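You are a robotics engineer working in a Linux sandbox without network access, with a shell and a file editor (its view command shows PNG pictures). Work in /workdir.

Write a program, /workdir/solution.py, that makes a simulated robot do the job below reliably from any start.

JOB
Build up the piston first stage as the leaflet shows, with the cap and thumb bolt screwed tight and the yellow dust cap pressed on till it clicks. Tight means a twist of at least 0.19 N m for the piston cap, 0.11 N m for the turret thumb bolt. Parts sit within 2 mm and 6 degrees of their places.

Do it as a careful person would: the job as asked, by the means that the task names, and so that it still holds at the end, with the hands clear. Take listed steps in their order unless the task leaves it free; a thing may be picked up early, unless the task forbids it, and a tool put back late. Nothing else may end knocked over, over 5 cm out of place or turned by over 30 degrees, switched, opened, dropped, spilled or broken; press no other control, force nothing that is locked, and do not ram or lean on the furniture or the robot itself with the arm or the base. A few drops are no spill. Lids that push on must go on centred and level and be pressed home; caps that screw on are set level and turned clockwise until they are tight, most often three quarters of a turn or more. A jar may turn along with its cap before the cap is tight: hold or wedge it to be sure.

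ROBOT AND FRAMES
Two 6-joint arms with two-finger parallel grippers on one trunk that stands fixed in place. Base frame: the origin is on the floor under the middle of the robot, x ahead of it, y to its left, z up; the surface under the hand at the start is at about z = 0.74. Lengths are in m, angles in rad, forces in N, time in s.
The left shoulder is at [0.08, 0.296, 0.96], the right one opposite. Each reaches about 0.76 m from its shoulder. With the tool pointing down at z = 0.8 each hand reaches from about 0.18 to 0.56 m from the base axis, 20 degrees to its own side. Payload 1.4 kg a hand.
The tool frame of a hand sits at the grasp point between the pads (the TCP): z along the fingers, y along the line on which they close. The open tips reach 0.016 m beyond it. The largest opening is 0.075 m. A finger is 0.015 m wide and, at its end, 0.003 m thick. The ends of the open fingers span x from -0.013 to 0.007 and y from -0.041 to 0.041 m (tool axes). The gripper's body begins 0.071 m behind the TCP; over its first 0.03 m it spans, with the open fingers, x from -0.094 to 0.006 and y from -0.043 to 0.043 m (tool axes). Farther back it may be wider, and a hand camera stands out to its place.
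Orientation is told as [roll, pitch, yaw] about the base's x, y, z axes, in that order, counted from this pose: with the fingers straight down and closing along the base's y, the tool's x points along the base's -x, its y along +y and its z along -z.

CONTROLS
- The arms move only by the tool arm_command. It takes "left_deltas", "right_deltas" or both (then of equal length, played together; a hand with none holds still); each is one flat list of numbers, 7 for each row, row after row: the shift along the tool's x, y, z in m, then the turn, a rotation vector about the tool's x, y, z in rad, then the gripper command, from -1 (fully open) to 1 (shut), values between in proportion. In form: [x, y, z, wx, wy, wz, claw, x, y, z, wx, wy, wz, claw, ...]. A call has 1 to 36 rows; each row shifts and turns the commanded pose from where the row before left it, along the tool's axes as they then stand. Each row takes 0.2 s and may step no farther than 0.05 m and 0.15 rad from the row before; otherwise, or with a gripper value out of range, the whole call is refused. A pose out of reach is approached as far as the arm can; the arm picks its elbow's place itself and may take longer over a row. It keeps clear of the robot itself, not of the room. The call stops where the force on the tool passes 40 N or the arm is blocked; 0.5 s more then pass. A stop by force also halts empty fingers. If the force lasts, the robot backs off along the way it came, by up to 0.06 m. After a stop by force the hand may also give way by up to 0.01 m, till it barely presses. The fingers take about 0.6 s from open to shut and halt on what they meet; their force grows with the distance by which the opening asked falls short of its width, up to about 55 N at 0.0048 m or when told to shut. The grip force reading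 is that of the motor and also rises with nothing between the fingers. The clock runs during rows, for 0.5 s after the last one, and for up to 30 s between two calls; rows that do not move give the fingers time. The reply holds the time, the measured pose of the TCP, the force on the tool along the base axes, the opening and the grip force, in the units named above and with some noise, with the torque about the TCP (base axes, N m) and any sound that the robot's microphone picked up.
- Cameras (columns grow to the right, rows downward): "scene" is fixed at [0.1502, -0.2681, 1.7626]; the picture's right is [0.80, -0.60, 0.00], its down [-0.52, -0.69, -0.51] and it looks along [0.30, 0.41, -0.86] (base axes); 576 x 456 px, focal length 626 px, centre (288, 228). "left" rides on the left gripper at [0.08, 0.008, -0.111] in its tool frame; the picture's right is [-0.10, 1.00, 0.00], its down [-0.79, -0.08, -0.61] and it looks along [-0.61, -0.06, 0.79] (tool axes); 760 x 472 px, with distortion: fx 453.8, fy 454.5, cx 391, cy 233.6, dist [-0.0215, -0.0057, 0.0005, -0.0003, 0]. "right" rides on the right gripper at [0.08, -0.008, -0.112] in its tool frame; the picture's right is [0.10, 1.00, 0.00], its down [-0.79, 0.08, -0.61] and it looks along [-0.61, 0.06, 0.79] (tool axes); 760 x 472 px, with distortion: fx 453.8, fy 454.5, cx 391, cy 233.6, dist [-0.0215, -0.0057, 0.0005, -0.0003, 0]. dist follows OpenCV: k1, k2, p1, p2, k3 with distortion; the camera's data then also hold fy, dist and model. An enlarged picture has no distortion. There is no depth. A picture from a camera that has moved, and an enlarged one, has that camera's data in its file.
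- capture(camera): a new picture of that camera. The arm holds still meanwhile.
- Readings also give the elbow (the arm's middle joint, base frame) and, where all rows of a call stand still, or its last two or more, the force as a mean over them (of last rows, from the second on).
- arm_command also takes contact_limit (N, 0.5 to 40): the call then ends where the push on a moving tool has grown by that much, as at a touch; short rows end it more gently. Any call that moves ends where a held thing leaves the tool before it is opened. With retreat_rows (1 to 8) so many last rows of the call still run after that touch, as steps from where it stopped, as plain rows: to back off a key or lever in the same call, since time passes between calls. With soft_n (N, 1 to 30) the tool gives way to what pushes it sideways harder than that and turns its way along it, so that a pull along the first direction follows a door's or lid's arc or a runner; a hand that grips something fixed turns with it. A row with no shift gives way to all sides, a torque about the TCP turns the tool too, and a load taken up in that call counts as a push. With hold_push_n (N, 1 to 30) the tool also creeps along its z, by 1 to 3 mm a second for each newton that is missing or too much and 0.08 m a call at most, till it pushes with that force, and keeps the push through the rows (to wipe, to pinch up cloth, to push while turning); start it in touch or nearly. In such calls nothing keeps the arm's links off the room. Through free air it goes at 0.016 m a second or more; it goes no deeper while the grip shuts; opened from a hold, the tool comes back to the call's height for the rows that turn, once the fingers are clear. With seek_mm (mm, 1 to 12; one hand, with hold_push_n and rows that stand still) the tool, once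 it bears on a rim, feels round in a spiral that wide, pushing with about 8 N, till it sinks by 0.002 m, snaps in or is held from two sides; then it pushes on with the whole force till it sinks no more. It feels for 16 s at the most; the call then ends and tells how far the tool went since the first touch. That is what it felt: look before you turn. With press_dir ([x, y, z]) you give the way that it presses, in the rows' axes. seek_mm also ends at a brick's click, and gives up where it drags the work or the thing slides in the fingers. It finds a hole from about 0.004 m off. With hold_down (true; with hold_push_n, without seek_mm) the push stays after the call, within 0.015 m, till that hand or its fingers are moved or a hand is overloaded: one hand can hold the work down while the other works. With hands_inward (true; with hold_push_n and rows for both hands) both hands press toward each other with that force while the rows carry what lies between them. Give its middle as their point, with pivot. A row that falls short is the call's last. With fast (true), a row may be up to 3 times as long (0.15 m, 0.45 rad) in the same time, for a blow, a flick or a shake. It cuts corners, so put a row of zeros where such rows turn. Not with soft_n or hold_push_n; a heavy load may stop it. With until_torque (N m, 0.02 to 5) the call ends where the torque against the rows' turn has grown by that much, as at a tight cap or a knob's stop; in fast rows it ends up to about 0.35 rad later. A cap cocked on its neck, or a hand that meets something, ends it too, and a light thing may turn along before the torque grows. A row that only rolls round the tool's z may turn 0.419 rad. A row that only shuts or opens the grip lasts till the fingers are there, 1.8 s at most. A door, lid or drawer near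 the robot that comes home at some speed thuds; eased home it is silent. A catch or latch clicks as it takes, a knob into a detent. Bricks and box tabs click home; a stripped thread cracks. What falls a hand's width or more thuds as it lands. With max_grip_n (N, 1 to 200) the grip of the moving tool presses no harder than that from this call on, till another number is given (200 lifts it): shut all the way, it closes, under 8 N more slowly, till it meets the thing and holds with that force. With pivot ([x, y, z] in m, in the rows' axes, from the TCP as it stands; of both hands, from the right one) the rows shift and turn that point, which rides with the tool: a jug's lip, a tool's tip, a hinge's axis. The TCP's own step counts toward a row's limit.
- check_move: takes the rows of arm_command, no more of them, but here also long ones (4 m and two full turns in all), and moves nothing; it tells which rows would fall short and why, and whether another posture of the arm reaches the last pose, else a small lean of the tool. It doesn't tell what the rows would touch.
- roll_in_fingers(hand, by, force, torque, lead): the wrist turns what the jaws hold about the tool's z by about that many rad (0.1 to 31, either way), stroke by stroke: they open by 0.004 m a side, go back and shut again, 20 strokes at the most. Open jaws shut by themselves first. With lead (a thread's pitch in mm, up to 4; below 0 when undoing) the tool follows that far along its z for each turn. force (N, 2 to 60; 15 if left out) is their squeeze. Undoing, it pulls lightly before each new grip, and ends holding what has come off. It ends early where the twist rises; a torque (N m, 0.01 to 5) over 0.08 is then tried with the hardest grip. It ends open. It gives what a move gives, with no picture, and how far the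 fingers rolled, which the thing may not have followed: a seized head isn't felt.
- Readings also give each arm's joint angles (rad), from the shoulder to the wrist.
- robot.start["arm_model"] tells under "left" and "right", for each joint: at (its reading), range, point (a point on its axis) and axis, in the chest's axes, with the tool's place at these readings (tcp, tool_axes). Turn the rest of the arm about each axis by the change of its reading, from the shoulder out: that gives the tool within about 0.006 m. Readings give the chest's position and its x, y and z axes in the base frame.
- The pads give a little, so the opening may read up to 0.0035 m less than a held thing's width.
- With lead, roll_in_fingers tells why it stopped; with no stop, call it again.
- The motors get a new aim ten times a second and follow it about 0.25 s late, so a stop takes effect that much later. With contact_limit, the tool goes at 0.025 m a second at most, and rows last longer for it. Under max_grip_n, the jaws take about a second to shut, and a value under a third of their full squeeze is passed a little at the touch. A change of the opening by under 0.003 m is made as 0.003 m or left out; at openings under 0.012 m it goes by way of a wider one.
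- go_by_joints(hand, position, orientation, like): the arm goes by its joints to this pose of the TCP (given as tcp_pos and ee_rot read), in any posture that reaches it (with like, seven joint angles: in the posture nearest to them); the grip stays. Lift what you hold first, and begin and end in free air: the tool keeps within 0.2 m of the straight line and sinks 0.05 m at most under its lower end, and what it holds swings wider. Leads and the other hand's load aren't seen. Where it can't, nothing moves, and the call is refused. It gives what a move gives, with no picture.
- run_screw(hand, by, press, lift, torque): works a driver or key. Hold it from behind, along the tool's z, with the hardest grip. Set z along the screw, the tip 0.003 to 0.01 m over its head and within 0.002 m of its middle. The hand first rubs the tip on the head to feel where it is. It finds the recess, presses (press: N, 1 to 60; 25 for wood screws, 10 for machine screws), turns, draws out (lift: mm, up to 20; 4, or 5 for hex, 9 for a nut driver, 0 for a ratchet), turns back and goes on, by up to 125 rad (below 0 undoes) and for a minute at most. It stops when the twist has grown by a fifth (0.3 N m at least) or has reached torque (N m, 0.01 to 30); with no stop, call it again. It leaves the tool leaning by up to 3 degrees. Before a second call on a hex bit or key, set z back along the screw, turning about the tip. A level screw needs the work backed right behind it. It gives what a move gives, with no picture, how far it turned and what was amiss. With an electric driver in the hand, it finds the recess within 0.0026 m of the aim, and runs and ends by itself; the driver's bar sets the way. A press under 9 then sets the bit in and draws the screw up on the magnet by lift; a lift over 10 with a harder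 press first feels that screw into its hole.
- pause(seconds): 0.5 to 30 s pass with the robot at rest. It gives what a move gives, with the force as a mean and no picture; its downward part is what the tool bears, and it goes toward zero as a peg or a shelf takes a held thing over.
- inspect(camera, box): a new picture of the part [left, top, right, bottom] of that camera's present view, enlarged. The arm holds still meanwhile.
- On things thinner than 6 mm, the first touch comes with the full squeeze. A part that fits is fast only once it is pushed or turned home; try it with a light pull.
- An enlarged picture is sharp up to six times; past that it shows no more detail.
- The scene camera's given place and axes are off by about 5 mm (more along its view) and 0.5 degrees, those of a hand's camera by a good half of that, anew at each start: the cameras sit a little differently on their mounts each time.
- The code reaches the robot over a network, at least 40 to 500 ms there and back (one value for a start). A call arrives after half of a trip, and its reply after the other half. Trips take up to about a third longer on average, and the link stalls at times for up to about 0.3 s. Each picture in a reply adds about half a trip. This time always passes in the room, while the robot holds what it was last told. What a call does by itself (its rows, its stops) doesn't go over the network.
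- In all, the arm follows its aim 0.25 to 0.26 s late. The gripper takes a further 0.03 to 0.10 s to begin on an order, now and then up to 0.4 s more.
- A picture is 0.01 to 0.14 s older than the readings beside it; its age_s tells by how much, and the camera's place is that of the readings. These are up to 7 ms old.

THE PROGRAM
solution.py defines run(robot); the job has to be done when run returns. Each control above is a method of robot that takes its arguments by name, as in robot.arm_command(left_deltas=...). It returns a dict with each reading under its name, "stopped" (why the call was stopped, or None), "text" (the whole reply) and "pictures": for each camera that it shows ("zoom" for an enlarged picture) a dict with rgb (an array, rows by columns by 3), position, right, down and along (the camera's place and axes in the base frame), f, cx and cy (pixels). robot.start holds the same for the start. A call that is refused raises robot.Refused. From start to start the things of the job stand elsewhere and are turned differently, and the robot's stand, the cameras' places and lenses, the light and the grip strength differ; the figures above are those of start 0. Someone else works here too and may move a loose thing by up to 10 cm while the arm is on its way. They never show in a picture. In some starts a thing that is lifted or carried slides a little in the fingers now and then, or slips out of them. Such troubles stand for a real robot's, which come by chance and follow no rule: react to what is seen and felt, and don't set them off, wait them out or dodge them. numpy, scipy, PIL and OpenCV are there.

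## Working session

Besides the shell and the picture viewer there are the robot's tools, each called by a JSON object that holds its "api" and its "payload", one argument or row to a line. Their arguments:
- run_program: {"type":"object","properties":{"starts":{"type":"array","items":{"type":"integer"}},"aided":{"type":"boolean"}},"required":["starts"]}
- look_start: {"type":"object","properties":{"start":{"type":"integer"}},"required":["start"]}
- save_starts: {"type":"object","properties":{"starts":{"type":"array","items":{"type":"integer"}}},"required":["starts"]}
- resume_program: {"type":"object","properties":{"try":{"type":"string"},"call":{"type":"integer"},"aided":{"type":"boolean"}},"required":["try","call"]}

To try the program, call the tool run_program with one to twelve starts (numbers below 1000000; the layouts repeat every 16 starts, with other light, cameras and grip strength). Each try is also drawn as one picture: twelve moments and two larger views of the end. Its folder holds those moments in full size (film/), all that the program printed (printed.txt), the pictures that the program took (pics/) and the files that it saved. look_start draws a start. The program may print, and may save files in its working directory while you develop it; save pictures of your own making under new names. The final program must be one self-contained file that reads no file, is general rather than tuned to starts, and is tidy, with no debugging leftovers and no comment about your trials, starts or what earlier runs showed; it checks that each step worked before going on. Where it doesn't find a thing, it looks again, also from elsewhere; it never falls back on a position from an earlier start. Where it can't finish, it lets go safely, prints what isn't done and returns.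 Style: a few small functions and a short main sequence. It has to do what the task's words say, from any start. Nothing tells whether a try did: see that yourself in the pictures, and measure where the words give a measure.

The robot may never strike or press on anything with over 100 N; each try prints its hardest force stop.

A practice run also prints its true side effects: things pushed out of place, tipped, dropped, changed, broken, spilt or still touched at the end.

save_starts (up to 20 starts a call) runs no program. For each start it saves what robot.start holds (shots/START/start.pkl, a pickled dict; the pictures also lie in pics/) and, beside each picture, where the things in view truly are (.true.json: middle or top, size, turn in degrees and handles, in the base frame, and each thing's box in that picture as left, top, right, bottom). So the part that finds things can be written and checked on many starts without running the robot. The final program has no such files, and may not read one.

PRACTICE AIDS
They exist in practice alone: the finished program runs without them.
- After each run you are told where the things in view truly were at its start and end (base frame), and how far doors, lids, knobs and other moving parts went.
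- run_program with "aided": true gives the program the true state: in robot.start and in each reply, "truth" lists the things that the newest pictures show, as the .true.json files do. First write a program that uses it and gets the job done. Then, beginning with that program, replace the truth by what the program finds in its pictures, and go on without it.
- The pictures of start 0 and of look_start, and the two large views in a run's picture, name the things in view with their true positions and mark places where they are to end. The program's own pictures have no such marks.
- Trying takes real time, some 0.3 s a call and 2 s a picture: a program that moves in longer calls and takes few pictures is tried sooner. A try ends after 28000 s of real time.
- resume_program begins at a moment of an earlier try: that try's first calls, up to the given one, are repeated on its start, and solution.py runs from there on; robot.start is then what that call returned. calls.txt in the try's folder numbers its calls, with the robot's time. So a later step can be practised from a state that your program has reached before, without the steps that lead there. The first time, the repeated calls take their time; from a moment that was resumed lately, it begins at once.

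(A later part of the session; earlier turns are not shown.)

```bash
cd /workdir && cat dev/src/a_geom.py dev/src/b_shapes.py dev/src/c_vision.py
```

```text
"""Builds up the piston first stage: seat, shim, spring, piston, cap, washer, turret, thumb bolt, dust cap.

Poses are 4 x 4 matrices in the site frame: its origin lies on the job board under the body's axis, the inlet
points along -x. Things are found by fitting the outlines of their known shapes to the edges in a picture.
"""
from contextlib import suppress
from dataclasses import dataclass
from itertools import product

import cv2
import numpy as np
from numpy.linalg import inv, norm
from scipy.ndimage import binary_fill_holes
from scipy.optimize import least_squares
from scipy.spatial.transform import Rotation

MM, DEG = 0.001, np.pi / 180
X, Y, Z = np.eye(3)


class Trouble(Exception):
    """A step did not work."""


class Lost(Exception):
    """A part is nowhere to be found."""


class NoWay(Trouble):
    """A move is not possible; nothing has moved."""


class Stopped(Trouble):
    """A move ended early."""


# ---------------------------------------------------------------- geometry

def rot(vector):
    return cv2.Rodrigues(np.array(vector, float))[0]


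def frame(axes=np.eye(3), origin=(0, 0, 0)):
    pose = np.eye(4)
    pose[:3, :3], pose[:3, 3] = axes, origin
    return pose


def shift(vector):
    return frame(origin=vector)


def turn(vector, about=(0, 0, 0)):
    return frame(rot(vector), about - rot(vector) @ about)


def rotvec(pose):
    return Rotation.from_matrix(pose[:3, :3]).as_rotvec()


def apply(pose, points):
    return points @ pose[:3, :3].T + pose[:3, 3]


def apply_each(poses, points):
    return np.einsum('nij,kj->nki', poses[:, :3, :3], points) + poses[:, None, :3, 3]


def unit(vectors):
    return vectors / (norm(vectors, axis=-1, keepdims=True) + 1e-12)


def swing(start, end):
    """The shortest turn that takes one direction into another."""
    axis = np.cross(start, end)
    return unit(axis) * np.arctan2(norm(axis), start @ end)


def polyline(corners, step, weight):
    """Outline points along a chain of corners: place, direction and weight of each."""
    rows = []
    for a, b in zip(corners, corners[1:]):
        count = max(1, int(norm(b - a) / step))
        share = (np.arange(count)[:, None] + 0.5) / count
        rows.append(np.c_[a + share * (b - a), np.tile([*unit(b - a), weight], (count, 1))])
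    return np.vstack(rows)


# ---------------------------------------------------------------- solids

class Section:
    """The signed distance to a polygon that is given in mm."""

    def __init__(self, corners, cell):
        corners = np.array(corners, float)
        self.cell, self.low, self.high = cell * MM, (corners.min(0) - 6) * MM, (corners.max(0) + 6) * MM
        filled = np.zeros(((self.high - self.low) / self.cell + 2).astype(int)[::-1], np.uint8)
        cv2.fillPoly(filled, [np.round((corners * MM - self.low) / self.cell).astype(np.int32)], 1)
        outer, inner = (cv2.distanceTransform(mask, cv2.DIST_L2, 5) for mask in (1 - filled, filled))
        self.grid = (outer - inner + filled) * self.cell

    def distance(self, u, v):
        near_u, near_v = np.clip(u, self.low[0], self.high[0]), np.clip(v, self.low[1], self.high[1])
        column, row = ((w - low) / self.cell + 0.5 for w, low in zip((near_u, near_v), self.low))
        return self.grid[row.astype(int), column.astype(int)] + np.hypot(u - near_u, v - near_v)


class Turned:
    """A solid of revolution. Its section runs anticlockwise as (radius, height, how plainly that rim shows).

    A weight below zero marks a rim that only stands for the grain of the surface, like the coils of a spring.
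    """

    def __init__(self, *corners):
        table = np.array([(*corner, 1)[:3] for corner in corners], float)
        self.corners, self.weights = table[:, :2] * MM, table[:, 2]
        (self.radius, self.height), self.size = self.corners.max(0), norm(self.corners, axis=1).max()
        self.rims = np.vstack([np.insert(self.corners, 1, 0, axis=1) @ rot(k * np.pi / 6 * Z) for k in range(12)])
        self.section = Section(np.c_[np.where(table[:, 0] > 0, table[:, 0], -3), table[:, 1]], 0.1)

    def distance(self, points):
        return self.section.distance(np.hypot(points[..., 0], points[..., 1]), points[..., 2])

    def outline(self, eye, step):
        rows, sides = [], np.roll(self.corners, -1, 0) - self.corners
        for k, ((r, z), (dr, dz)) in enumerate(zip(self.corners, sides)):
            if r == 0:
                continue
            angle = np.linspace(0, 2 * np.pi, max(10, int(2 * np.pi * r / step)), endpoint=False)
            c, s, zero = np.cos(angle), np.sin(angle), 0 * angle
            before, after = (b * (eye[0] * c + eye[1] * s - r) > a * (eye[2] - z) for a, b in sides[[k - 1, k]])
            convex = sides[k - 1, 0] * dz > sides[k - 1, 1] * dr
            weight = np.where(before & after, self.weights[k], (before != after) & convex)
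            rows.append(np.c_[r * c, r * s, z + zero, -s, c, zero, weight])
            grazing = (r + dr / dz * (eye[2] - z)) / np.hypot(*eye[:2]) if dz > 1.4 * MM else 1
            if abs(grazing) < 1:
                for a in np.arctan2(eye[1], eye[0]) + np.arccos(grazing) * np.array([1, -1]):
                    rows.append(polyline(np.array([[r, 0, z], [r + dr, 0, z + dz]]) @ rot(a * Z).T, step, 1))
        return np.vstack(rows)


class Block:
    """A box between two corners that are given in mm; its outline is the rim of its top."""

    def __init__(self, low, high, weight=0):
        self.low, self.high, self.weight = np.array(low) * MM, np.array(high) * MM, weight
        self.size, self.height = norm(np.maximum(-self.low, self.high)), self.high[2]
        self.rims = np.array(list(product(*zip(self.low, self.high))))

    def distance(self, points):
        beyond = np.maximum(self.low - points, points - self.high)
        return norm(np.maximum(beyond, 0), axis=-1) + np.minimum(beyond.max(-1), 0)

    def outline(self, eye, step):
        (x0, y0, _), (x1, y1, z) = self.low, self.high
        corners = np.array([[x0, y0, z], [x1, y0, z], [x1, y1, z], [x0, y1, z], [x0, y0, z]])
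        return polyline(corners, 2 * step, self.weight)


class Gripper:
    """A hand in its tool frame: two flat fingers, and balls for the palm, the wrist and the camera."""

    SIDE = np.array([(7, 16), (-4, 16), (-25, -15), (-38, -30), (-54, -39), (-94, -44), (-94, -58), (14, -58),
                     (8, -12)])
    SECTION = Section(SIDE, 0.5)
    EDGE = np.array([(-26.7, 0, -13.7), (-5.7, 0, 14.3), (5.8, 0, 14.6), (7, 2.3, 14), (8, 6.6, -14.2),
                     (10.5, 14.2, -39.4)]) * MM
    BALLS = np.array([(-68, 22, -85, 28), (-68, -22, -85, 28), (-16, 22, -85, 28), (-16, -22, -85, 28),
                      (-44, 0, -130, 40), (-44, 0, -180, 42), (-44, 0, -235, 45), (40, 0, -135, 18),
                      (91, 0, -125, 17)]) * MM
    SIGHT_LINE = np.array([(60, 0, -83, 10)]) * MM
    size = 0.3

    def __init__(self, gap):
        self.gap = gap

    @staticmethod
    def thickness(z):
        return np.interp(z, [-58 * MM, -12 * MM, 16 * MM], [22 * MM, 7.5 * MM, 3 * MM])

    def distance(self, points):
        x, y, z = np.moveaxis(points, -1, 0)
        across = np.abs(y) - self.gap / 2
        fingers = np.maximum(self.SECTION.distance(x, z), np.maximum(-across, across - self.thickness(z)))
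        return np.min([fingers] + [norm(points - ball[:3], axis=-1) - ball[3] for ball in self.BALLS], axis=0)

    def outline(self, eye, step):
        return np.vstack([polyline((self.EDGE + self.gap / 2 * Y) * [1, side, 1], step, 1) for side in (1, -1)])

    def finger(self, side):
        """Points round the rims of a finger."""
        rim = np.insert(self.SIDE[[5, 4, 3, 2, 1, 0, 8, 7]], 1, 0, axis=1) * MM
        x, _, z = np.vstack([rim, polyline(rim, 9 * MM, 0)[:, :3]]).T
        return np.vstack([np.c_[x, side * (self.gap / 2 + depth), z] for depth in (0 * z, self.thickness(z))])

    def probes(self, load=None):
        """Balls (x, y, z, radius) that stand for the hand and its load where their room is checked."""
        points = np.vstack([self.finger(1), self.finger(-1)] + ([load.rims()[::2]] if load else []))
        balls = np.vstack([np.insert(points, 3, 0, axis=1), self.BALLS, self.SIGHT_LINE])
        balls[:, 3] += 0.03 * np.hypot(balls[:, 0], balls[:, 2] - 0.016)
        return balls


@dataclass(eq=False)
class Thing:
    """A solid at a pose."""
    solid: object
    pose: np.ndarray

    def distance(self, points):
        return self.solid.distance(apply(inv(self.pose), points))

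    def rims(self):
        return apply(self.pose, self.solid.rims)


def ring(outer, inner, height, bevel, inner_bevel):
    return Turned((inner + inner_bevel, 0), (outer - bevel, 0, 0), (outer, bevel), (outer, height - bevel),
                  (outer - bevel, height), (inner + inner_bevel, height), (inner, height - inner_bevel),
                  (inner, inner_bevel))


# ---------------------------------------------------------------- the things of the job

SHAPES = {
    'seat': Turned((0, 0), (5.3, 0), (5.9, .6, .3), (5.9, 15.3, .2), (5.35, 16), (0, 16)),
    'shim': ring(14.55, 9.4, 3, .6, .5),
    'spring': Turned((10.8, .8, 0), (11.7, 0, 0), (13.1, .85, 0), (13.45, 1.6, 0),
                     *[(13.45, z, -1) for z in (4, 9, 14, 19, 24)], (13.45, 26.4, 0), (13.15, 27.2, 0),
                     (12, 28, 0), (10.8, 27.2, 0), (10.3, 26.4, 0), (10.3, 1.6, 0)),
    'piston': Turned((0, 0), (5.4, 0), (5.8, .4), (5.85, 30, .3), (8.5, 33), (8.5, 35.2), (16.1, 35.2, .5),
                     (16.45, 35.5), (16.45, 38.55), (16.45, 41.3), (16.45, 44), (15.55, 45), (2.85, 45),
                     (2.85, 40, 0), (0, 40)),
    'cap': Turned((17.5, 0), (20, 0), (20.4, .2), (20.55, 16, 0), (21.5, 17.4, 0), (21.55, 49, 0), (20.4, 50.8, 0),
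                  (20.4, 54.85), (18.3, 56.9, .5), (7.7, 57, .2), (7.75, 81.5), (7.05, 82), (4.5, 82), (4.5, 70, 0),
                  (0, 70), (0, 51), (17, 51, 0), (17, .5, 0)),
    'washer': ring(16.85, 8.5, 3, .55, .45),
    'turret': ring(18.9, 8.4, 22, .65, .85),
    'bolt': Turned((0, 0), (2.9, 0, .3), (3.65, .85, .3), (3.7, 12.6, .3), (12.15, 12.6, .3), (12.5, 12.9, .3),
                   (12.55, 23.45, 0), (11.35, 25), (0, 25)),
    'dust': Turned((11.8, 0), (14.2, 0), (14.2, 15.5, .5), (14.2, 16.8), (14.2, 18.7), (12.9, 20), (0, 20), (0, 16),
                   (11.8, 16, 0)),
    'body': Turned((0, 19), (11, 19, 0), (11, 34.6, 0), (14, 34.6, 0), (20.45, 39.2), (20.45, 67.2), (20.05, 68.1),
                   (16.55, 69.3, .7), (16.6, 77.25), (16.05, 78), (8.95, 77.8, .3), (9, 84.95, .6), (8.2, 86, .7),
                   (7, 86), (6.45, 85), (6.45, 50, 0), (0, 50)),
    'inlet': Turned((0, 18), (8.6, 18, 0), (9.15, 25, 0), (15.65, 25, 0), (16.45, 27.5, 0), (16.65, 34.9, 0),
                    (15.55, 38.5, .7), (10.5, 39.35), (10.4, 50.35, 0), (9.25, 52.7, .5), (6.85, 52.7), (4.8, 52.25),
                    (0, 52.25)),
}
INLET = frame(rot(-90 * DEG * Y), 50.7 * MM * Z)
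MOUTH = Thing(Turned((0, 85.9), (6.45, 85.9), (6.45, 86), (0, 86)), frame())
PLATE = Thing(Block((-49.6, -64.7, 0), (49.6, 64.7, 19.1), 0.5), frame())
BOARD = Thing(Block((-165, -280, -11), (115, 280, 0), 0.3), frame())
LEAFLET = Thing(Block((0, -320, -50), (200, 320, 310)), frame(rot(24 * DEG * Y), (0.136, 0, -0.011)))
BODY = [Thing(SHAPES['body'], frame()), Thing(SHAPES['inlet'], INLET), PLATE]
FIXTURES = [Thing(Turned((0, 0), (r, 0), (r, z), (0, z)), shift([x * MM, y * MM, 0]))
            for x, y, r, z in ((5, 135, 11, 20), (0, -135, 9, 12), (-100, 125, 11, 3), (-95, 190, 12, 9),
                               (-100, -125, 12, 9))]


# ---------------------------------------------------------------- pictures

def camera_pose(picture):
    axes = Rotation.from_matrix(np.c_[picture['right'], picture['down'], picture['along']]).as_matrix()
    return frame(axes, picture['position'])


class View:
    """An enlarged picture, the pose of its camera and the hands that may hide something in it."""

    def __init__(self, picture, pose, hands):
        self.rgb, self.pose, self.hands = picture['rgb'], pose, hands
        self.focal, self.centre = picture['f'], np.array([picture['cx'], picture['cy']]) - 0.5
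        self.size = np.array(self.rgb.shape[1::-1])
        smooth = cv2.GaussianBlur(16 * np.sqrt(self.rgb.astype(np.float32) + 8), (0, 0), 1.1)
        self.slopes = [cv2.Sobel(smooth, cv2.CV_32F, k, 1 - k, scale=1 / 8) for k in (1, 0)]
        self.maps = {}

    def pixels(self, points):
        local = apply(inv(self.pose), points)
        return self.centre + self.focal * local[..., :2] / np.maximum(local[..., 2:], 0.01)

    def scale(self, point):
        """Pixels per metre at a point."""
        return self.focal / max(apply(inv(self.pose), point)[2], 0.05)

    def sees(self, points, things):
        pixels = self.pixels(points)
        seen = ((pixels > 3) & (pixels < self.size - 4)).all(-1)
        rays = unit(self.pose[:3, 3] - points)
        steps = np.linspace(0.7, 15, 56) ** 2 * MM
        steps = steps[steps < norm(self.pose[:3, 3] - points.mean(0)) - 0.04, None]
        line, spread = points.mean(0) + rays.mean(0) * steps, norm(points - points.mean(0), axis=1).max() + MM
        for thing in [*things, *self.hands]:
            near = norm(line - thing.pose[:3, 3], axis=1).min() < thing.solid.size + spread
            if near and thing.distance(line).min() < spread:
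                seen[seen] = thing.distance(points[seen, None] + rays[seen, None] * steps).min(1) > -0.1 * MM
        return seen

    def outline(self, things, others=(), grain=False, spacing=6):
        """The visible outline of things: place, direction and weight of its points."""
        rows = []
        for thing in things:
            local = thing.solid.outline(apply(inv(thing.pose), self.pose[:3, 3]),
                                        spacing / self.scale(thing.pose[:3, 3]))
            local = local[(local[:, 6] != 0) if grain else (local[:, 6] > 0)]
            rows.append(np.c_[apply(thing.pose, local[:, :3]), local[:, 3:6] @ thing.pose[:3, :3].T, abs(local[:, 6])])
        rows = np.vstack(rows)
        rows = rows[self.sees(rows[:, :3], [*things, *others])]
        if len(rows) < 6:
            return np.array([[*things[0].pose[:3, 3], *Z, 0]])
        pixels = self.pixels(rows[:, :3])
        crowd = np.exp(-2.5 * ((pixels[:, None] - pixels) ** 2).sum(2) / spacing ** 2) @ rows[:, 6]
        rows[:, 6] /= np.maximum(crowd / 1.5, 1)
        return rows

    def silhouette(self, points):
        """The mask of the pixels that the hull of these points covers."""
        corners = cv2.convexHull(np.clip(self.pixels(points), -9999, 9999).astype(np.int32))
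        return cv2.fillConvexPoly(np.zeros(self.size[::-1], np.uint8), corners, 1)

    def regions(self, thing):
        """The pixels well within a thing's silhouette, those of a band round it, and how many make 2 mm there."""
        gap, inside = 0.002 * self.scale(thing.pose[:3, 3]), self.silhouette(thing.rims())
        depth = cv2.distanceTransform(inside, cv2.DIST_L2, 3) - cv2.distanceTransform(1 - inside, cv2.DIST_L2, 3)
        return depth > 0.7 * gap, np.abs(depth + 1.2 * gap + 2) < 0.8 * gap, gap

    def clutter(self, band):
        """How much of a band of pixels shows edges."""
        power = np.maximum(np.sqrt(sum((slope[band] ** 2).sum(1) for slope in self.slopes)) - 2, 0)
        return (power / (power + 3)).mean()

    def surface(self, core, band, gap):
        """How bright the core is against the band, and how grainy it is."""
        grey = self.rgb.mean(2, dtype=np.float32) + 1
        fine, coarse = (cv2.GaussianBlur(grey, (0, 0), share * gap) for share in (0.15, 0.6))
        return np.array([np.median(grey[core]) / np.percentile(grey[band], 70),
                         10 * np.median(np.abs(fine - coarse)[core]) / grey[core].mean()])

    def normals(self, points, directions):
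        pixels = self.pixels(points)
        return pixels, unit(self.pixels(points + 1e-4 * directions) - pixels)[:, ::-1] * [1, -1]

    def nearest_edges(self, pixels, normals, width):
        """For each pixel, how far along its normal the likeliest edge lies, and how likely that is."""
        steps = np.arange(-int(3 * width) - 2, int(3 * width) + 3)
        where = (pixels[:, None] + steps[:, None] * normals[:, None]).astype(np.float32)
        gx, gy = (cv2.remap(slope, where, None, cv2.INTER_LINEAR) for slope in self.slopes)
        nx, ny = normals.T[:, :, None, None]
        across, along = norm(gx * nx + gy * ny, axis=2), norm(gx * ny - gy * nx, axis=2)
        a, b, c = across[:, :-2], across[:, 1:-1], across[:, 2:]
        power = np.maximum(b - 2 * along[:, 1:-1] - 0.6, 0) * (b >= a) * (b > c)
        offset = steps[1:-1] + 0.5 * (a - c) / np.minimum(a - 2 * b + c, -1e-6) * (power > 0)
        likely = power / (power + 2) * np.exp(-0.5 * (offset / width) ** 2)
        best = np.arange(len(pixels)), likely.argmax(1)
        return offset[best], likely[best]

    def edge_maps(self, cell):
        """Edge strength in eight directions, over cells of that many pixels."""
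        if cell not in self.maps:
            gx, gy = self.slopes
            xx, xy, yy = (gx * gx).sum(2), (gx * gy).sum(2), (gy * gy).sum(2)
            power = np.maximum(np.sqrt(np.hypot(xx - yy, 2 * xy)) - 0.8, 0)
            angle = np.arctan2(2 * xy, xx - yy)
            maps = []
            for k in range(8):
                edges = power / (power + 2) * np.maximum(np.cos(angle - k * np.pi / 4), 0) ** 3
                edges = cv2.dilate(edges.astype(np.float32), np.ones((cell | 1, cell | 1), np.uint8))
                edges = cv2.resize(edges, None, fx=1 / cell, fy=1 / cell, interpolation=cv2.INTER_AREA)
                maps.append(np.pad(edges - 0.5 * cv2.blur(edges, (9, 9)), 1))
            self.maps[cell] = np.array(maps)
        return self.maps[cell]


def move(things, motion):
    for thing in things:
        thing.pose = motion @ thing.pose


@dataclass
class Sight:
    """Things to be found in a view, and others that may hide them.

    Each row of freedom is a shift and a turn by which they may be off. Sights that are taken together move by
    the same mix of their rows.
    """
    view: View
    things: list
    others: list
    freedom: np.ndarray

    def outline(self, motion=frame(), **options):
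        return self.view.outline([Thing(thing.solid, motion @ thing.pose) for thing in self.things], self.others,
                                 **options)

    def scale(self):
        return self.view.scale(self.things[0].pose[:3, 3])


def freedom(shifts, turns=0.0, axes=np.eye(3)):
    """Rows for shifts along three axes and for turns about them."""
    return np.kron(np.eye(2), axes[:3, :3].T) * np.r_[np.ones(3) * shifts, np.ones(3) * turns][:, None]


def search(*sights, steps=20):
    """The shift of the first sight's things with which the most outline lies on edges, and its score."""
    spans = norm(sights[0].freedom[:, :3], axis=1)
    step = np.clip(spans.max() * sights[0].scale() / steps, 2, 12) / sights[0].scale()
    mixes = [np.arange(-int(span / step), int(span / step) + 1) * step / max(span, step) for span in spans]
    mixes = np.stack(np.meshgrid(*mixes), -1).reshape(-1, len(spans))
    scores = -0.002 * norm(mixes, axis=1)
    for sight in sights:
        rows, view, cell = sight.outline(grain=True), sight.view, int(np.clip(round(step * sight.scale()), 2, 12))
        rows = rows[::1 + len(rows) // 160]
        maps, (_, normals) = view.edge_maps(cell), view.normals(rows[:, :3], rows[:, 3:6])
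        layer = np.round(np.arctan2(normals[:, 1], normals[:, 0]) * 8 / np.pi).astype(int) % 8
        points, shifts = apply(inv(view.pose), rows[:, :3]), mixes @ sight.freedom[:, :3] @ view.pose[:3, :3]
        x, y, depth = np.float32(shifts.T)[:, :, None] + np.float32(points.T)[:, None]
        row, column = (np.clip(side / depth * float(view.focal / cell) + float(centre), 0, size - 1).astype(int)
                       for side, centre, size in zip((y, x), (view.centre[::-1] + 0.5) / cell + 1, maps.shape[1:]))
        scores += maps[layer, row, column] @ rows[:, 6] / max(rows[:, 6].sum(), 15)
    return shift(mixes[scores.argmax()] @ sights[0].freedom[:, :3]), scores.max() / len(sights)


def fit(width, *sights, least=15):
    """For each sight, the motion that lays its outline on edges up to about width pixels away.

    Also gives the share of each outline, or of that least number of its points, that then lies on an edge.
    """
    centre, mix = sights[0].things[0].pose[:3, 3], np.zeros(len(sights[0].freedom))
    motions = [frame()] * len(sights)
    for k, width in enumerate(np.r_[np.geomspace(width, 1.2, 8), 1.2]):
        if k in (0, 4):
            outlines = [(sight.outline(motion), inv(motion)) for sight, motion in zip(sights, motions)]
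        normal, target, scores = np.eye(len(mix)), -mix, []
        for sight, motion, (rows, back) in zip(sights, motions, outlines):
            view, points = sight.view, apply(motion @ back, rows[:, :3])
            pixels, normals = view.normals(points, rows[:, 3:6] @ (motion @ back)[:3, :3].T)
            offset, likely = view.nearest_edges(pixels, normals, width)
            slope = np.stack([((view.pixels(points + 1e-5 * axis) - pixels) * normals).sum(1) * 1e5
                              for axis in (X, Y, Z)], 1)
            slope = np.c_[slope, np.cross(points - apply(motion, centre), slope)] @ sight.freedom.T
            weight = likely * rows[:, 6] / (2 * width) ** 2
            normal, target = normal + slope.T @ (weight[:, None] * slope), target + slope.T @ (weight * offset)
            scores.append(likely @ rows[:, 6] / max(rows[:, 6].sum(), least))
        mix = mix + np.linalg.solve(normal, target)
        motions = [shift(state[:3]) @ turn(state[3:], centre) for state in (mix @ s.freedom for s in sights)]
    return motions, scores


def register(view, things, others, reach, tilt):
    """Corrects the view's camera pose by things whose places are known."""
    view.pose = inv(search(Sight(view, things, others, freedom([reach, reach, 0], 0, view.pose)))[0]) @ view.pose
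    sight = Sight(view, things, others, freedom(reach, tilt))
    for width in (np.clip(reach * sight.scale() / 5, 5, 20), 4):
        (motion,), (score,) = fit(width, sight, least=100)
        view.pose = inv(motion) @ view.pose
    return score
```

```bash
cd /workdir && cat dev/src/d_arm.py dev/src/e_cell.py
```

```text
# ---------------------------------------------------------------- arms

DOWN = np.diag([-1.0, 1, -1])
OPEN = 0.075
UPPER_ARM, FOREARM, WRIST, REACH = 0.264, np.array([0.245, 0, 0.06]), 0.074, np.array([0.044, 0, 0.1663])
LIMITS = np.array([[-2.0, -1.4, 0.7, -1.52, -1.45, -1.98], [2.0, 2.0, 2.95, 1.52, 1.45, 1.98]])
FRICTION = np.array([[-4, -20, -13, -12, -11, -9], [4, 13, 14, 9, 11, 9]]) * 0.001
MIDDLE = np.array([0, 0.5, 1.4, 1.0, 0, 0])
BONES = np.array([np.interp(np.r_[0:2:0.2, 2:4.1:1 / 3], range(5), joint) for joint in np.eye(5)]).T
GIRTHS = BONES @ [0.1, 0.1, 0.085, 0.08, 0.08]
MODEL_SLACK = np.array([0.05] * 6 + [0.015] * 6 + [0.012, 0.012, 0.005])


def forward(q):
    """The tool's pose, seen from the shoulder's foot, for swing, shoulder, elbow, wrist pitch, wrist yaw and roll."""
    upper, fore, wrist = (rot(angle * Y) for angle in np.cumsum(q[1:4] - [0, np.pi / 2, np.pi / 2]))
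    axes = wrist @ rot(q[4] * X) @ rot(q[5] * Z) @ DOWN
    origin = 0.02 * X + UPPER_ARM * upper[:, 2] + fore @ FOREARM - WRIST * wrist[:, 2] + axes @ REACH
    return frame(rot(q[0] * Z)) @ frame(axes, origin)


def backward(poses):
    """The joint angles for a pose or for many; not-a-number beyond the arm's length."""
    x, y, z = np.moveaxis(poses[..., :3, 3] - poses[..., :3, :3] @ REACH, -1, 0)
    heading, axes = np.arctan2(y, x), np.moveaxis(poses[..., :3, :3] @ DOWN, (-2, -1), (0, 1))
    across = np.cos(heading) * axes[1] - np.sin(heading) * axes[0]
    pitch = np.arctan2(np.cos(heading) * axes[0, 2] + np.sin(heading) * axes[1, 2], axes[2, 2])
    out, up, length = np.hypot(x, y) - 0.02 + WRIST * np.sin(pitch), z + WRIST * np.cos(pitch), norm(FOREARM)
    cosine = (out ** 2 + up ** 2 - UPPER_ARM ** 2 - length ** 2) / (2 * UPPER_ARM * length)
    bend = np.arccos(np.where(np.abs(cosine) < 1, cosine, np.nan))
    shoulder = np.arctan2(out, up) - np.arctan2(length * np.sin(bend), UPPER_ARM + length * cosine)
    elbow = bend + np.arctan2(FOREARM[2], FOREARM[0])
    return np.stack([heading, shoulder, elbow, pitch + np.pi - shoulder - elbow,
                     np.arcsin(np.clip(-across[2], -1, 1)), np.arctan2(across[0], across[1])], -1)


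def margin(q):
    """How far joint angles are from the nearest limit."""
    return np.nan_to_num(np.minimum(q - LIMITS[0], LIMITS[1] - q).min(-1), nan=-1)


def rows_between(a, b, length, angle):
    """In how many steps of that length and angle the tool gets from one pose to another."""
    return max(norm(b[:3, 3] - a[:3, 3]) / length, norm(rotvec(inv(a) @ b)) / angle)


class Camera:
    def __init__(self, robot, name):
        self.robot, self.name, self.lens = robot, name, robot.start['pictures'][name]
        self.mount = camera_pose(self.lens)

    def camera(self):
        return self.mount

    def picture(self, point, span):
        """An enlarged picture that shows about span metres round a point."""
        size = np.array(self.lens['rgb'].shape[1::-1])
        x, y, depth = apply(inv(self.camera()), point)
        zoom = np.clip(size[1] * depth / (self.lens['f'] * span), 1.02, 6)
        half = size / zoom / 2
        middle = [self.lens['cx'], self.lens['cy']] + self.lens['f'] * np.array([x, y]) / max(depth, 0.01)
        middle = np.clip(middle, half + 1, size - half - 1)
        box = np.r_[middle - half, middle + half].tolist()
        return self.robot.inspect(camera=self.name, box=box)['pictures']['zoom']


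class Arm(Camera):
    """An arm and its camera. Joint angles are the motors' readings; pose() corrects them by what was seen."""

    def __init__(self, robot, name, side):
        super().__init__(robot, name)
        self.side, self.foot = side, shift([0.06, 0.3 * side, 0.96])
        self.base, self.errors, self.sightings = frame(), np.zeros(15), []
        self.read(robot.start)
        self.mount = inv(self.pose()) @ self.mount
        self.aim, self.sag, self.asked, self.load = self.q, np.zeros(6), OPEN, None

    def read(self, reply):
        axes = Rotation.from_euler('xyz', reply[self.name + '_ee_rot']).as_matrix() @ DOWN
        self.q = backward(inv(self.foot) @ frame(axes, reply[self.name + '_tcp_pos']))
        self.gap, self.twist = reply[self.name + '_grip_width'], reply[self.name + '_wrist_torque'][2]

    def pose(self, q=None, errors=None):
        q, errors = self.q if q is None else q, self.errors if errors is None else errors
        return self.base @ self.foot @ shift(errors[12:]) @ forward(q + errors[:6] + errors[6:12] * (q - MIDDLE))

    def joints(self, pose):
        true = backward(inv(self.base @ self.foot @ shift(self.errors[12:])) @ pose)
        return MIDDLE + (true - self.errors[:6] - MIDDLE) / (1 + self.errors[6:12])

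    def camera(self):
        return self.pose() @ self.mount

    def hand(self):
        return Thing(Gripper(self.gap), self.pose())

    def skeleton(self, poses):
        """For each pose of the hand, points along the arm from the shoulder to the finger tips."""
        q = self.joints(poses)
        turns = np.exp(-1j * np.cumsum(q[:, 1:4] - [0, np.pi / 2, np.pi / 2], 1))
        flat = np.cumsum(np.insert(turns * [UPPER_ARM * 1j, FOREARM @ [1, 0, 1j], -WRIST * 1j], 0, 0.02, axis=1), 1)
        joints = np.stack([flat.real * np.cos(q[:, :1]), flat.real * np.sin(q[:, :1]), flat.imag], -1)
        return BONES @ np.concatenate([apply(self.base @ self.foot, joints), poses[:, None, :3, 3]], 1)

    def learn(self, camera, point):
        """Refits the arm's errors, given where its camera truly was while it looked at a point."""
        tool = camera @ inv(self.mount)
        self.sightings = [old for old in self.sightings if np.abs(old[0] - self.q).max() > 0.15]
        self.sightings.append((self.q, tool, point))

        def misses(errors):
            wrong = [(self.pose(q, errors) @ inv(tool), point) for q, tool, point in self.sightings]
            rows = [np.r_[(apply(w, point) - point) / MM, rotvec(w) / 0.006] for w, point in wrong]
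            return np.concatenate([*rows, 2 * rows[-1], errors / MODEL_SLACK])

        self.errors = least_squares(misses, self.errors, x_scale=MODEL_SLACK, max_nfev=5).x

    def order(self, control, **arguments):
        try:
            reply = control(**arguments)
        except self.robot.Refused as refusal:
            raise NoWay(f'the {self.name} arm refused: {refusal}') from refusal
        self.read(reply)
        return reply

    def jump(self, q):
        """Goes by the joints to these angles, which also settles where the motors aim."""
        pose = self.foot @ forward(q)
        angles = Rotation.from_matrix(pose[:3, :3] @ DOWN).as_euler('xyz')
        self.order(self.robot.go_by_joints, hand=self.name, position=pose[:3, 3].tolist(), orientation=angles.tolist())
        self.aim = q

    def play(self, aims, **options):
        """Sends the motors through these aims, a row each at the least. Returns the last reply."""
        rows, commands = [], [forward(self.aim)]
        for start, end in zip([self.aim, *aims], aims):
            poses = [forward(q) for q in np.linspace(start, end, 5)]
            count = 1 + int(4 * max(rows_between(a, b, 0.045, 0.14) for a, b in zip(poses, poses[1:])))
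            for aim in np.linspace(start, end, count + 1)[1:]:
                step = inv(commands[-1]) @ forward(aim)
                rows.append(np.round([*step[:3, 3], *rotvec(step), 1 - 2 * self.asked / OPEN], 4))
                commands.append(commands[-1] @ frame(rot(rows[-1][3:6]), rows[-1][:3]))
        for first in range(0, len(rows), 36):
            deltas = {self.name + '_deltas': np.ravel(rows[first:first + 36]).tolist()}
            reply = self.order(self.robot.arm_command, **deltas, **options)
            if reply['stopped'] or 'out of reach' in reply['text']:
                self.aim = self.q
                with suppress(NoWay):
                    self.jump(self.q)
                raise Stopped(reply['stopped'] or f'the {self.name} arm fell short')
            self.aim = backward(commands[min(first + 36, len(rows))])
        return reply

    def lag(self, rising):
        """By how much each joint trails its aim while its angle rises or falls."""
        return np.where(rising, FRICTION[1], FRICTION[0]) + self.sag

    def follow(self, path, **options):
        """Follows joint angles, with aims that lead them by the lag."""
        aims, last, lag = [], self.q, self.aim - self.q
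        for q in path:
            moves = np.abs(q - last) > 0.002
            lag, last = np.where(moves, self.lag(q > last), lag), np.where(moves, q, last)
            aims.append(last + lag)
        return self.play(aims, **options)

    def line(self, goal, step):
        """The joint angles along a straight line to a pose."""
        start = self.pose()
        count = 1 + int(rows_between(start, goal, step, 0.08))
        motion, angle = goal[:3, 3] - start[:3, 3], rotvec(inv(start) @ goal)
        path = self.joints(np.array([shift(share * motion) @ start @ turn(share * angle)
                                     for share in np.linspace(0, 1, count + 1)[1:]]))
        if margin(path).min() < -0.03:
            raise NoWay(f'the {self.name} arm cannot reach there')
        return path

    def slide(self, goal, step=0.01):
        self.follow(self.line(goal, step))

    def settle(self, goal, way, within):
        """Comes up to a pose along a way, with every joint moving, and again if it rests farther beside the line."""
        q = self.line(goal, 1)[-1]
        back = self.joints(shift(-0.008 * way) @ goal) - q
        rising = back < -0.001
        back += np.where(rising, -1, 1) * [0.006, 0.008, 0.008, 0.008, 0.012, 0.012]
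        for gain, slack in ((0.4, 1), (0.3, 1), (0.25, 1.3), (0.2, 1.6), (0.2, 2), (0.2, 3)):
            start, end = q + back + self.lag(~rising), q + self.lag(rising)
            self.play([start, start] + [end + share * (start - end) for share in (0.65, 0.35, 0.12, 0)])
            self.sag = np.clip(self.sag + gain * (q - self.q), -0.07, 0.07)
            miss = self.pose()[:3, 3] - goal[:3, 3]
            if norm(miss - 0.8 * (miss @ way) * way) < slack * within:
                break

    def creep(self, motion, push=0.005):
        """Goes on the way it came, with aims at most that far beyond the goal. Gives by how much it falls short."""
        way, goal, lag, beyond = unit(motion), shift(motion) @ self.pose(), self.aim - self.q, 0
        self.play(self.line(goal, 0.003) + lag)
        while (short := (goal - self.pose())[:3, 3] @ way) > 0.001 and beyond < push:
            beyond = min(beyond + max(short, 0.002), push)
            self.play([self.joints(shift(beyond * way) @ goal) + lag])
        return short

    def grip(self, gap, force=None):
        self.asked = np.clip(gap, 0, OPEN)
        return self.play([self.aim], **({'max_grip_n': force} if force else {}))


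# ---------------------------------------------------------------- the work place

class Cell:
    """The robot, and what is known about the things round it."""

    def __init__(self, robot):
        self.scene, self.arms = Camera(robot, 'scene'), [Arm(robot, 'left', 1), Arm(robot, 'right', -1)]
        column = Turned((0, -200), (68, -200), (68, 120), (0, 120))
        self.trunk = [Thing(Block((-400, -450, 0), (170, 450, 874)), frame())]
        self.trunk += [Thing(column, arm.foot) for arm in self.arms]
        self.stack, self.loose, self.mistakes = list(BODY), {}, []

    def set_origin(self, point):
        """Puts the site frame's origin at this point of the frame used so far."""
        back = shift(-np.array(point))
        move(self.trunk, back)
        self.scene.mount = back @ self.scene.mount
        for arm in self.arms:
            arm.base = back @ arm.base

    def other(self, arm):
        return self.arms[arm is self.arms[0]]

    def is_placed(self, part):
        return any(thing.solid is part.solid for thing in self.stack)

    def knows(self, part):
        return part in self.loose or self.is_placed(part)

    def look(self, eye, point, span):
        picture = eye.picture(np.array(point), span)
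        return View(picture, eye.camera(), [arm.hand() for arm in self.arms])

    def things(self, but=None):
        return [thing for thing in (*self.stack, *FIXTURES, *self.loose.values()) if thing is not but]

    def room(self, poses, probes, but=None):
        """For each obstacle and each pose of a hand, how far apart they are. Loose parts get a wider berth."""
        points, radii = apply_each(poses, probes[:, :3]), probes[:, 3]
        gaps = [points[..., 2] + 0.011] + [thing.distance(points) for thing in (BOARD, LEAFLET, *self.trunk)]
        for thing in self.things(but):
            near = norm(points - thing.pose[:3, 3], axis=-1) < thing.solid.size + radii + 0.04
            gaps.append(np.ones(near.shape))
            gaps[-1][near] = thing.distance(points[near]) - 0.003 * (thing in self.loose.values())
        return (np.array(gaps) - radii).min(2)

    def elbow_room(self, arm, poses, probes):
        """For each pose of a hand, how far it is from the nearest obstacle, or its arm from the other one."""
        other = self.other(arm)
        apart = norm(arm.skeleton(poses)[:, :, None] - other.skeleton(other.pose()[None]), axis=-1)
        between_hands = (other.hand().distance(apply_each(poses, probes[:, :3])) - probes[:, 3]).min(1)
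        return np.min([*self.room(poses, probes), (apart - GIRTHS - GIRTHS[:, None]).min((1, 2)),
                       between_hands - 0.03], axis=0)


def strain(arm, poses):
    """A cost that grows toward the joints' limits."""
    spare = margin(arm.joints(poses))
    return np.where(spare > 0, np.exp(-np.abs(spare) / 0.1), np.inf)


def raised(arm, q, height):
    """Joint angles with the hand at that height at least: straight above if it gets there, else by the shoulder."""
    lift = max(height - arm.pose(q)[2, 3], 0)
    above = arm.joints(shift(lift * Z) @ arm.pose(q))
    if margin(above) > 0:
        return above
    return np.clip(q + lift / norm(forward(q)[:2, 3]) * np.array([0, -1, 0, 1, 0, 0]), *LIMITS)


def travel(cell, arm, goal):
    """Takes the hand to a pose by its joints, as low as the obstacles allow."""
    start, end, routes, probes = arm.q, arm.joints(goal), [], Gripper(arm.gap).probes(arm.load)
    if margin(end) < -0.03:
        raise NoWay(f'the {arm.name} arm cannot reach there')
    for height in (-1, 0.06, 0.1, 0.14, 0.18, 0.22, 0.27, 0.33):
        corners = [start, raised(arm, start, height), raised(arm, end, height), end]
        path = np.vstack([np.linspace(a, b, 2 + int(rows_between(forward(a), forward(b), 0.03, 0.11)))[1:]
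                          for a, b in zip(corners, corners[1:]) if np.abs(a - b).max() > 0.001] or [end])
        fine = np.vstack([path, (path[1:] + path[:-1]) / 2])
        room = cell.elbow_room(arm, np.array([arm.pose(q) for q in fine]), probes)
        routes.append((np.exp(-room / 0.006).sum() + 0.01 * len(path), room.min(), path))
    _, room, path = min(routes, key=lambda route: route[0])
    if room < min(cell.elbow_room(arm, arm.pose()[None], probes)[0], 0) - 0.004:
        raise NoWay(f'no free way for the {arm.name} arm')
    arm.follow([*path[:-1], (path[-1] * 3 + path[max(len(path) - 2, 0)]) / 4, path[-1]])


def parking(arm):
    return np.array([0.45 * arm.side, -0.15, 1.75, 1.35, 0, 0])


def park(cell, arm):
    """Takes an arm out of the way. Where it is hemmed in, the other one gives way, or it first goes straight up."""
    if np.abs(arm.q - parking(arm)).max() < 0.1:
        return
    for mover in (arm, cell.other(arm), arm):
        with suppress(NoWay):
            travel(cell, mover, mover.pose(parking(mover)))
            if mover is arm:
                break
    else:
        arm.follow(np.linspace(arm.q, raised(arm, arm.q, arm.pose()[2, 3] + 0.04), 5))
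        travel(cell, arm, arm.pose(parking(arm)))
    arm.jump(parking(arm))


def look_from(cell, arm, point, distance, heading, pitch):
    """Takes a camera to where it looks at a point, with the hand about so turned from the arm's line and so pitched."""
    bearing = np.arctan2(*(point - (arm.base @ arm.foot)[:3, 3])[1::-1])
    yaw, tilt, scale = np.mgrid[-1.6:1.61:0.2, -0.36:1.11:0.16, 0.85:1.2:0.15].reshape(3, -1)
    poses = np.tile(frame(), (len(yaw), 1, 1))
    poses[:, :3, :3] = Rotation.from_euler('yz', np.c_[-tilt, bearing + yaw]).as_matrix() @ DOWN
    ray = np.outer(scale * distance, rot(-0.45 * Y) @ Z) + arm.mount[:3, 3]
    poses[:, :3, 3] = point - np.einsum('nij,nj->ni', poses[:, :3, :3], ray)
    costs = strain(arm, poses) + (yaw - heading) ** 2 + 2 * (tilt - pitch) ** 2 + 4 * (scale - 1) ** 2
    best = np.flatnonzero(np.isfinite(costs))
    costs = costs[best] + np.exp((0.03 - cell.elbow_room(arm, poses[best], Gripper(OPEN).probes())) / 0.01)
    for pose in poses[best[np.argsort(costs)[:30:3]]]:
        with suppress(NoWay):
            return travel(cell, arm, pose)
    raise NoWay(f'the {arm.name} camera cannot get to a view')


def calibrate(cell, arm):
    """Finds where the camera sits on the hand, and how the arm's readings differ from its true poses."""
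    middle, seen = 0.05 * Z, 0
    for heading, pitch in ((0, 0.5), (-0.8, 0.2), (-0.4, 0.9), (0.5, 0.1), (0.9, 0.7), (0, 0.2), (0.4, 0.6)):
        look_from(cell, arm, middle, 0.27 if seen else 0.33, heading * arm.side, pitch)
        if not seen:
            view = cell.look(arm, arm.pose()[:3, 3], 0.07)
            fingers, view.hands = [arm.hand()], []
            motion, _ = search(Sight(view, fingers, [], freedom([0.012, 0.012, 0.02], 0, view.pose)), steps=7)
            view.pose = inv(motion) @ view.pose
            (motion,), (score,) = fit(10, Sight(view, fingers, [], freedom(0.004, 0.005)))
            if score < 0.55:
                continue
            arm.mount = inv(motion @ arm.pose()) @ view.pose
        view = cell.look(arm, middle, 0.16 if seen else 0.22)
        if register(view, BODY, [], *((0.02, 0.04) if seen else (0.055, 0.08))) > 0.3:
            arm.learn(view.pose, 0.08 * Z)
            seen += 1
        if seen == 5:
            break
    if seen < 3:
        raise Trouble(f'the {arm.name} camera did not find the body')
    park(cell, arm)


def set_up(cell):
    """Finds the body and calibrates both arms on it."""
    cell.set_origin((0.455, 0, 0.751))
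    view = View(cell.scene.lens, cell.scene.mount, [arm.hand() for arm in cell.arms])
    cell.set_origin(search(Sight(view, [*BODY, BOARD], [], freedom([0.16, 0.16, 0])))[0][:3, 3])
    for arm in cell.arms:
        arm.jump(parking(arm))
    for arm in cell.arms:
        calibrate(cell, arm)
```

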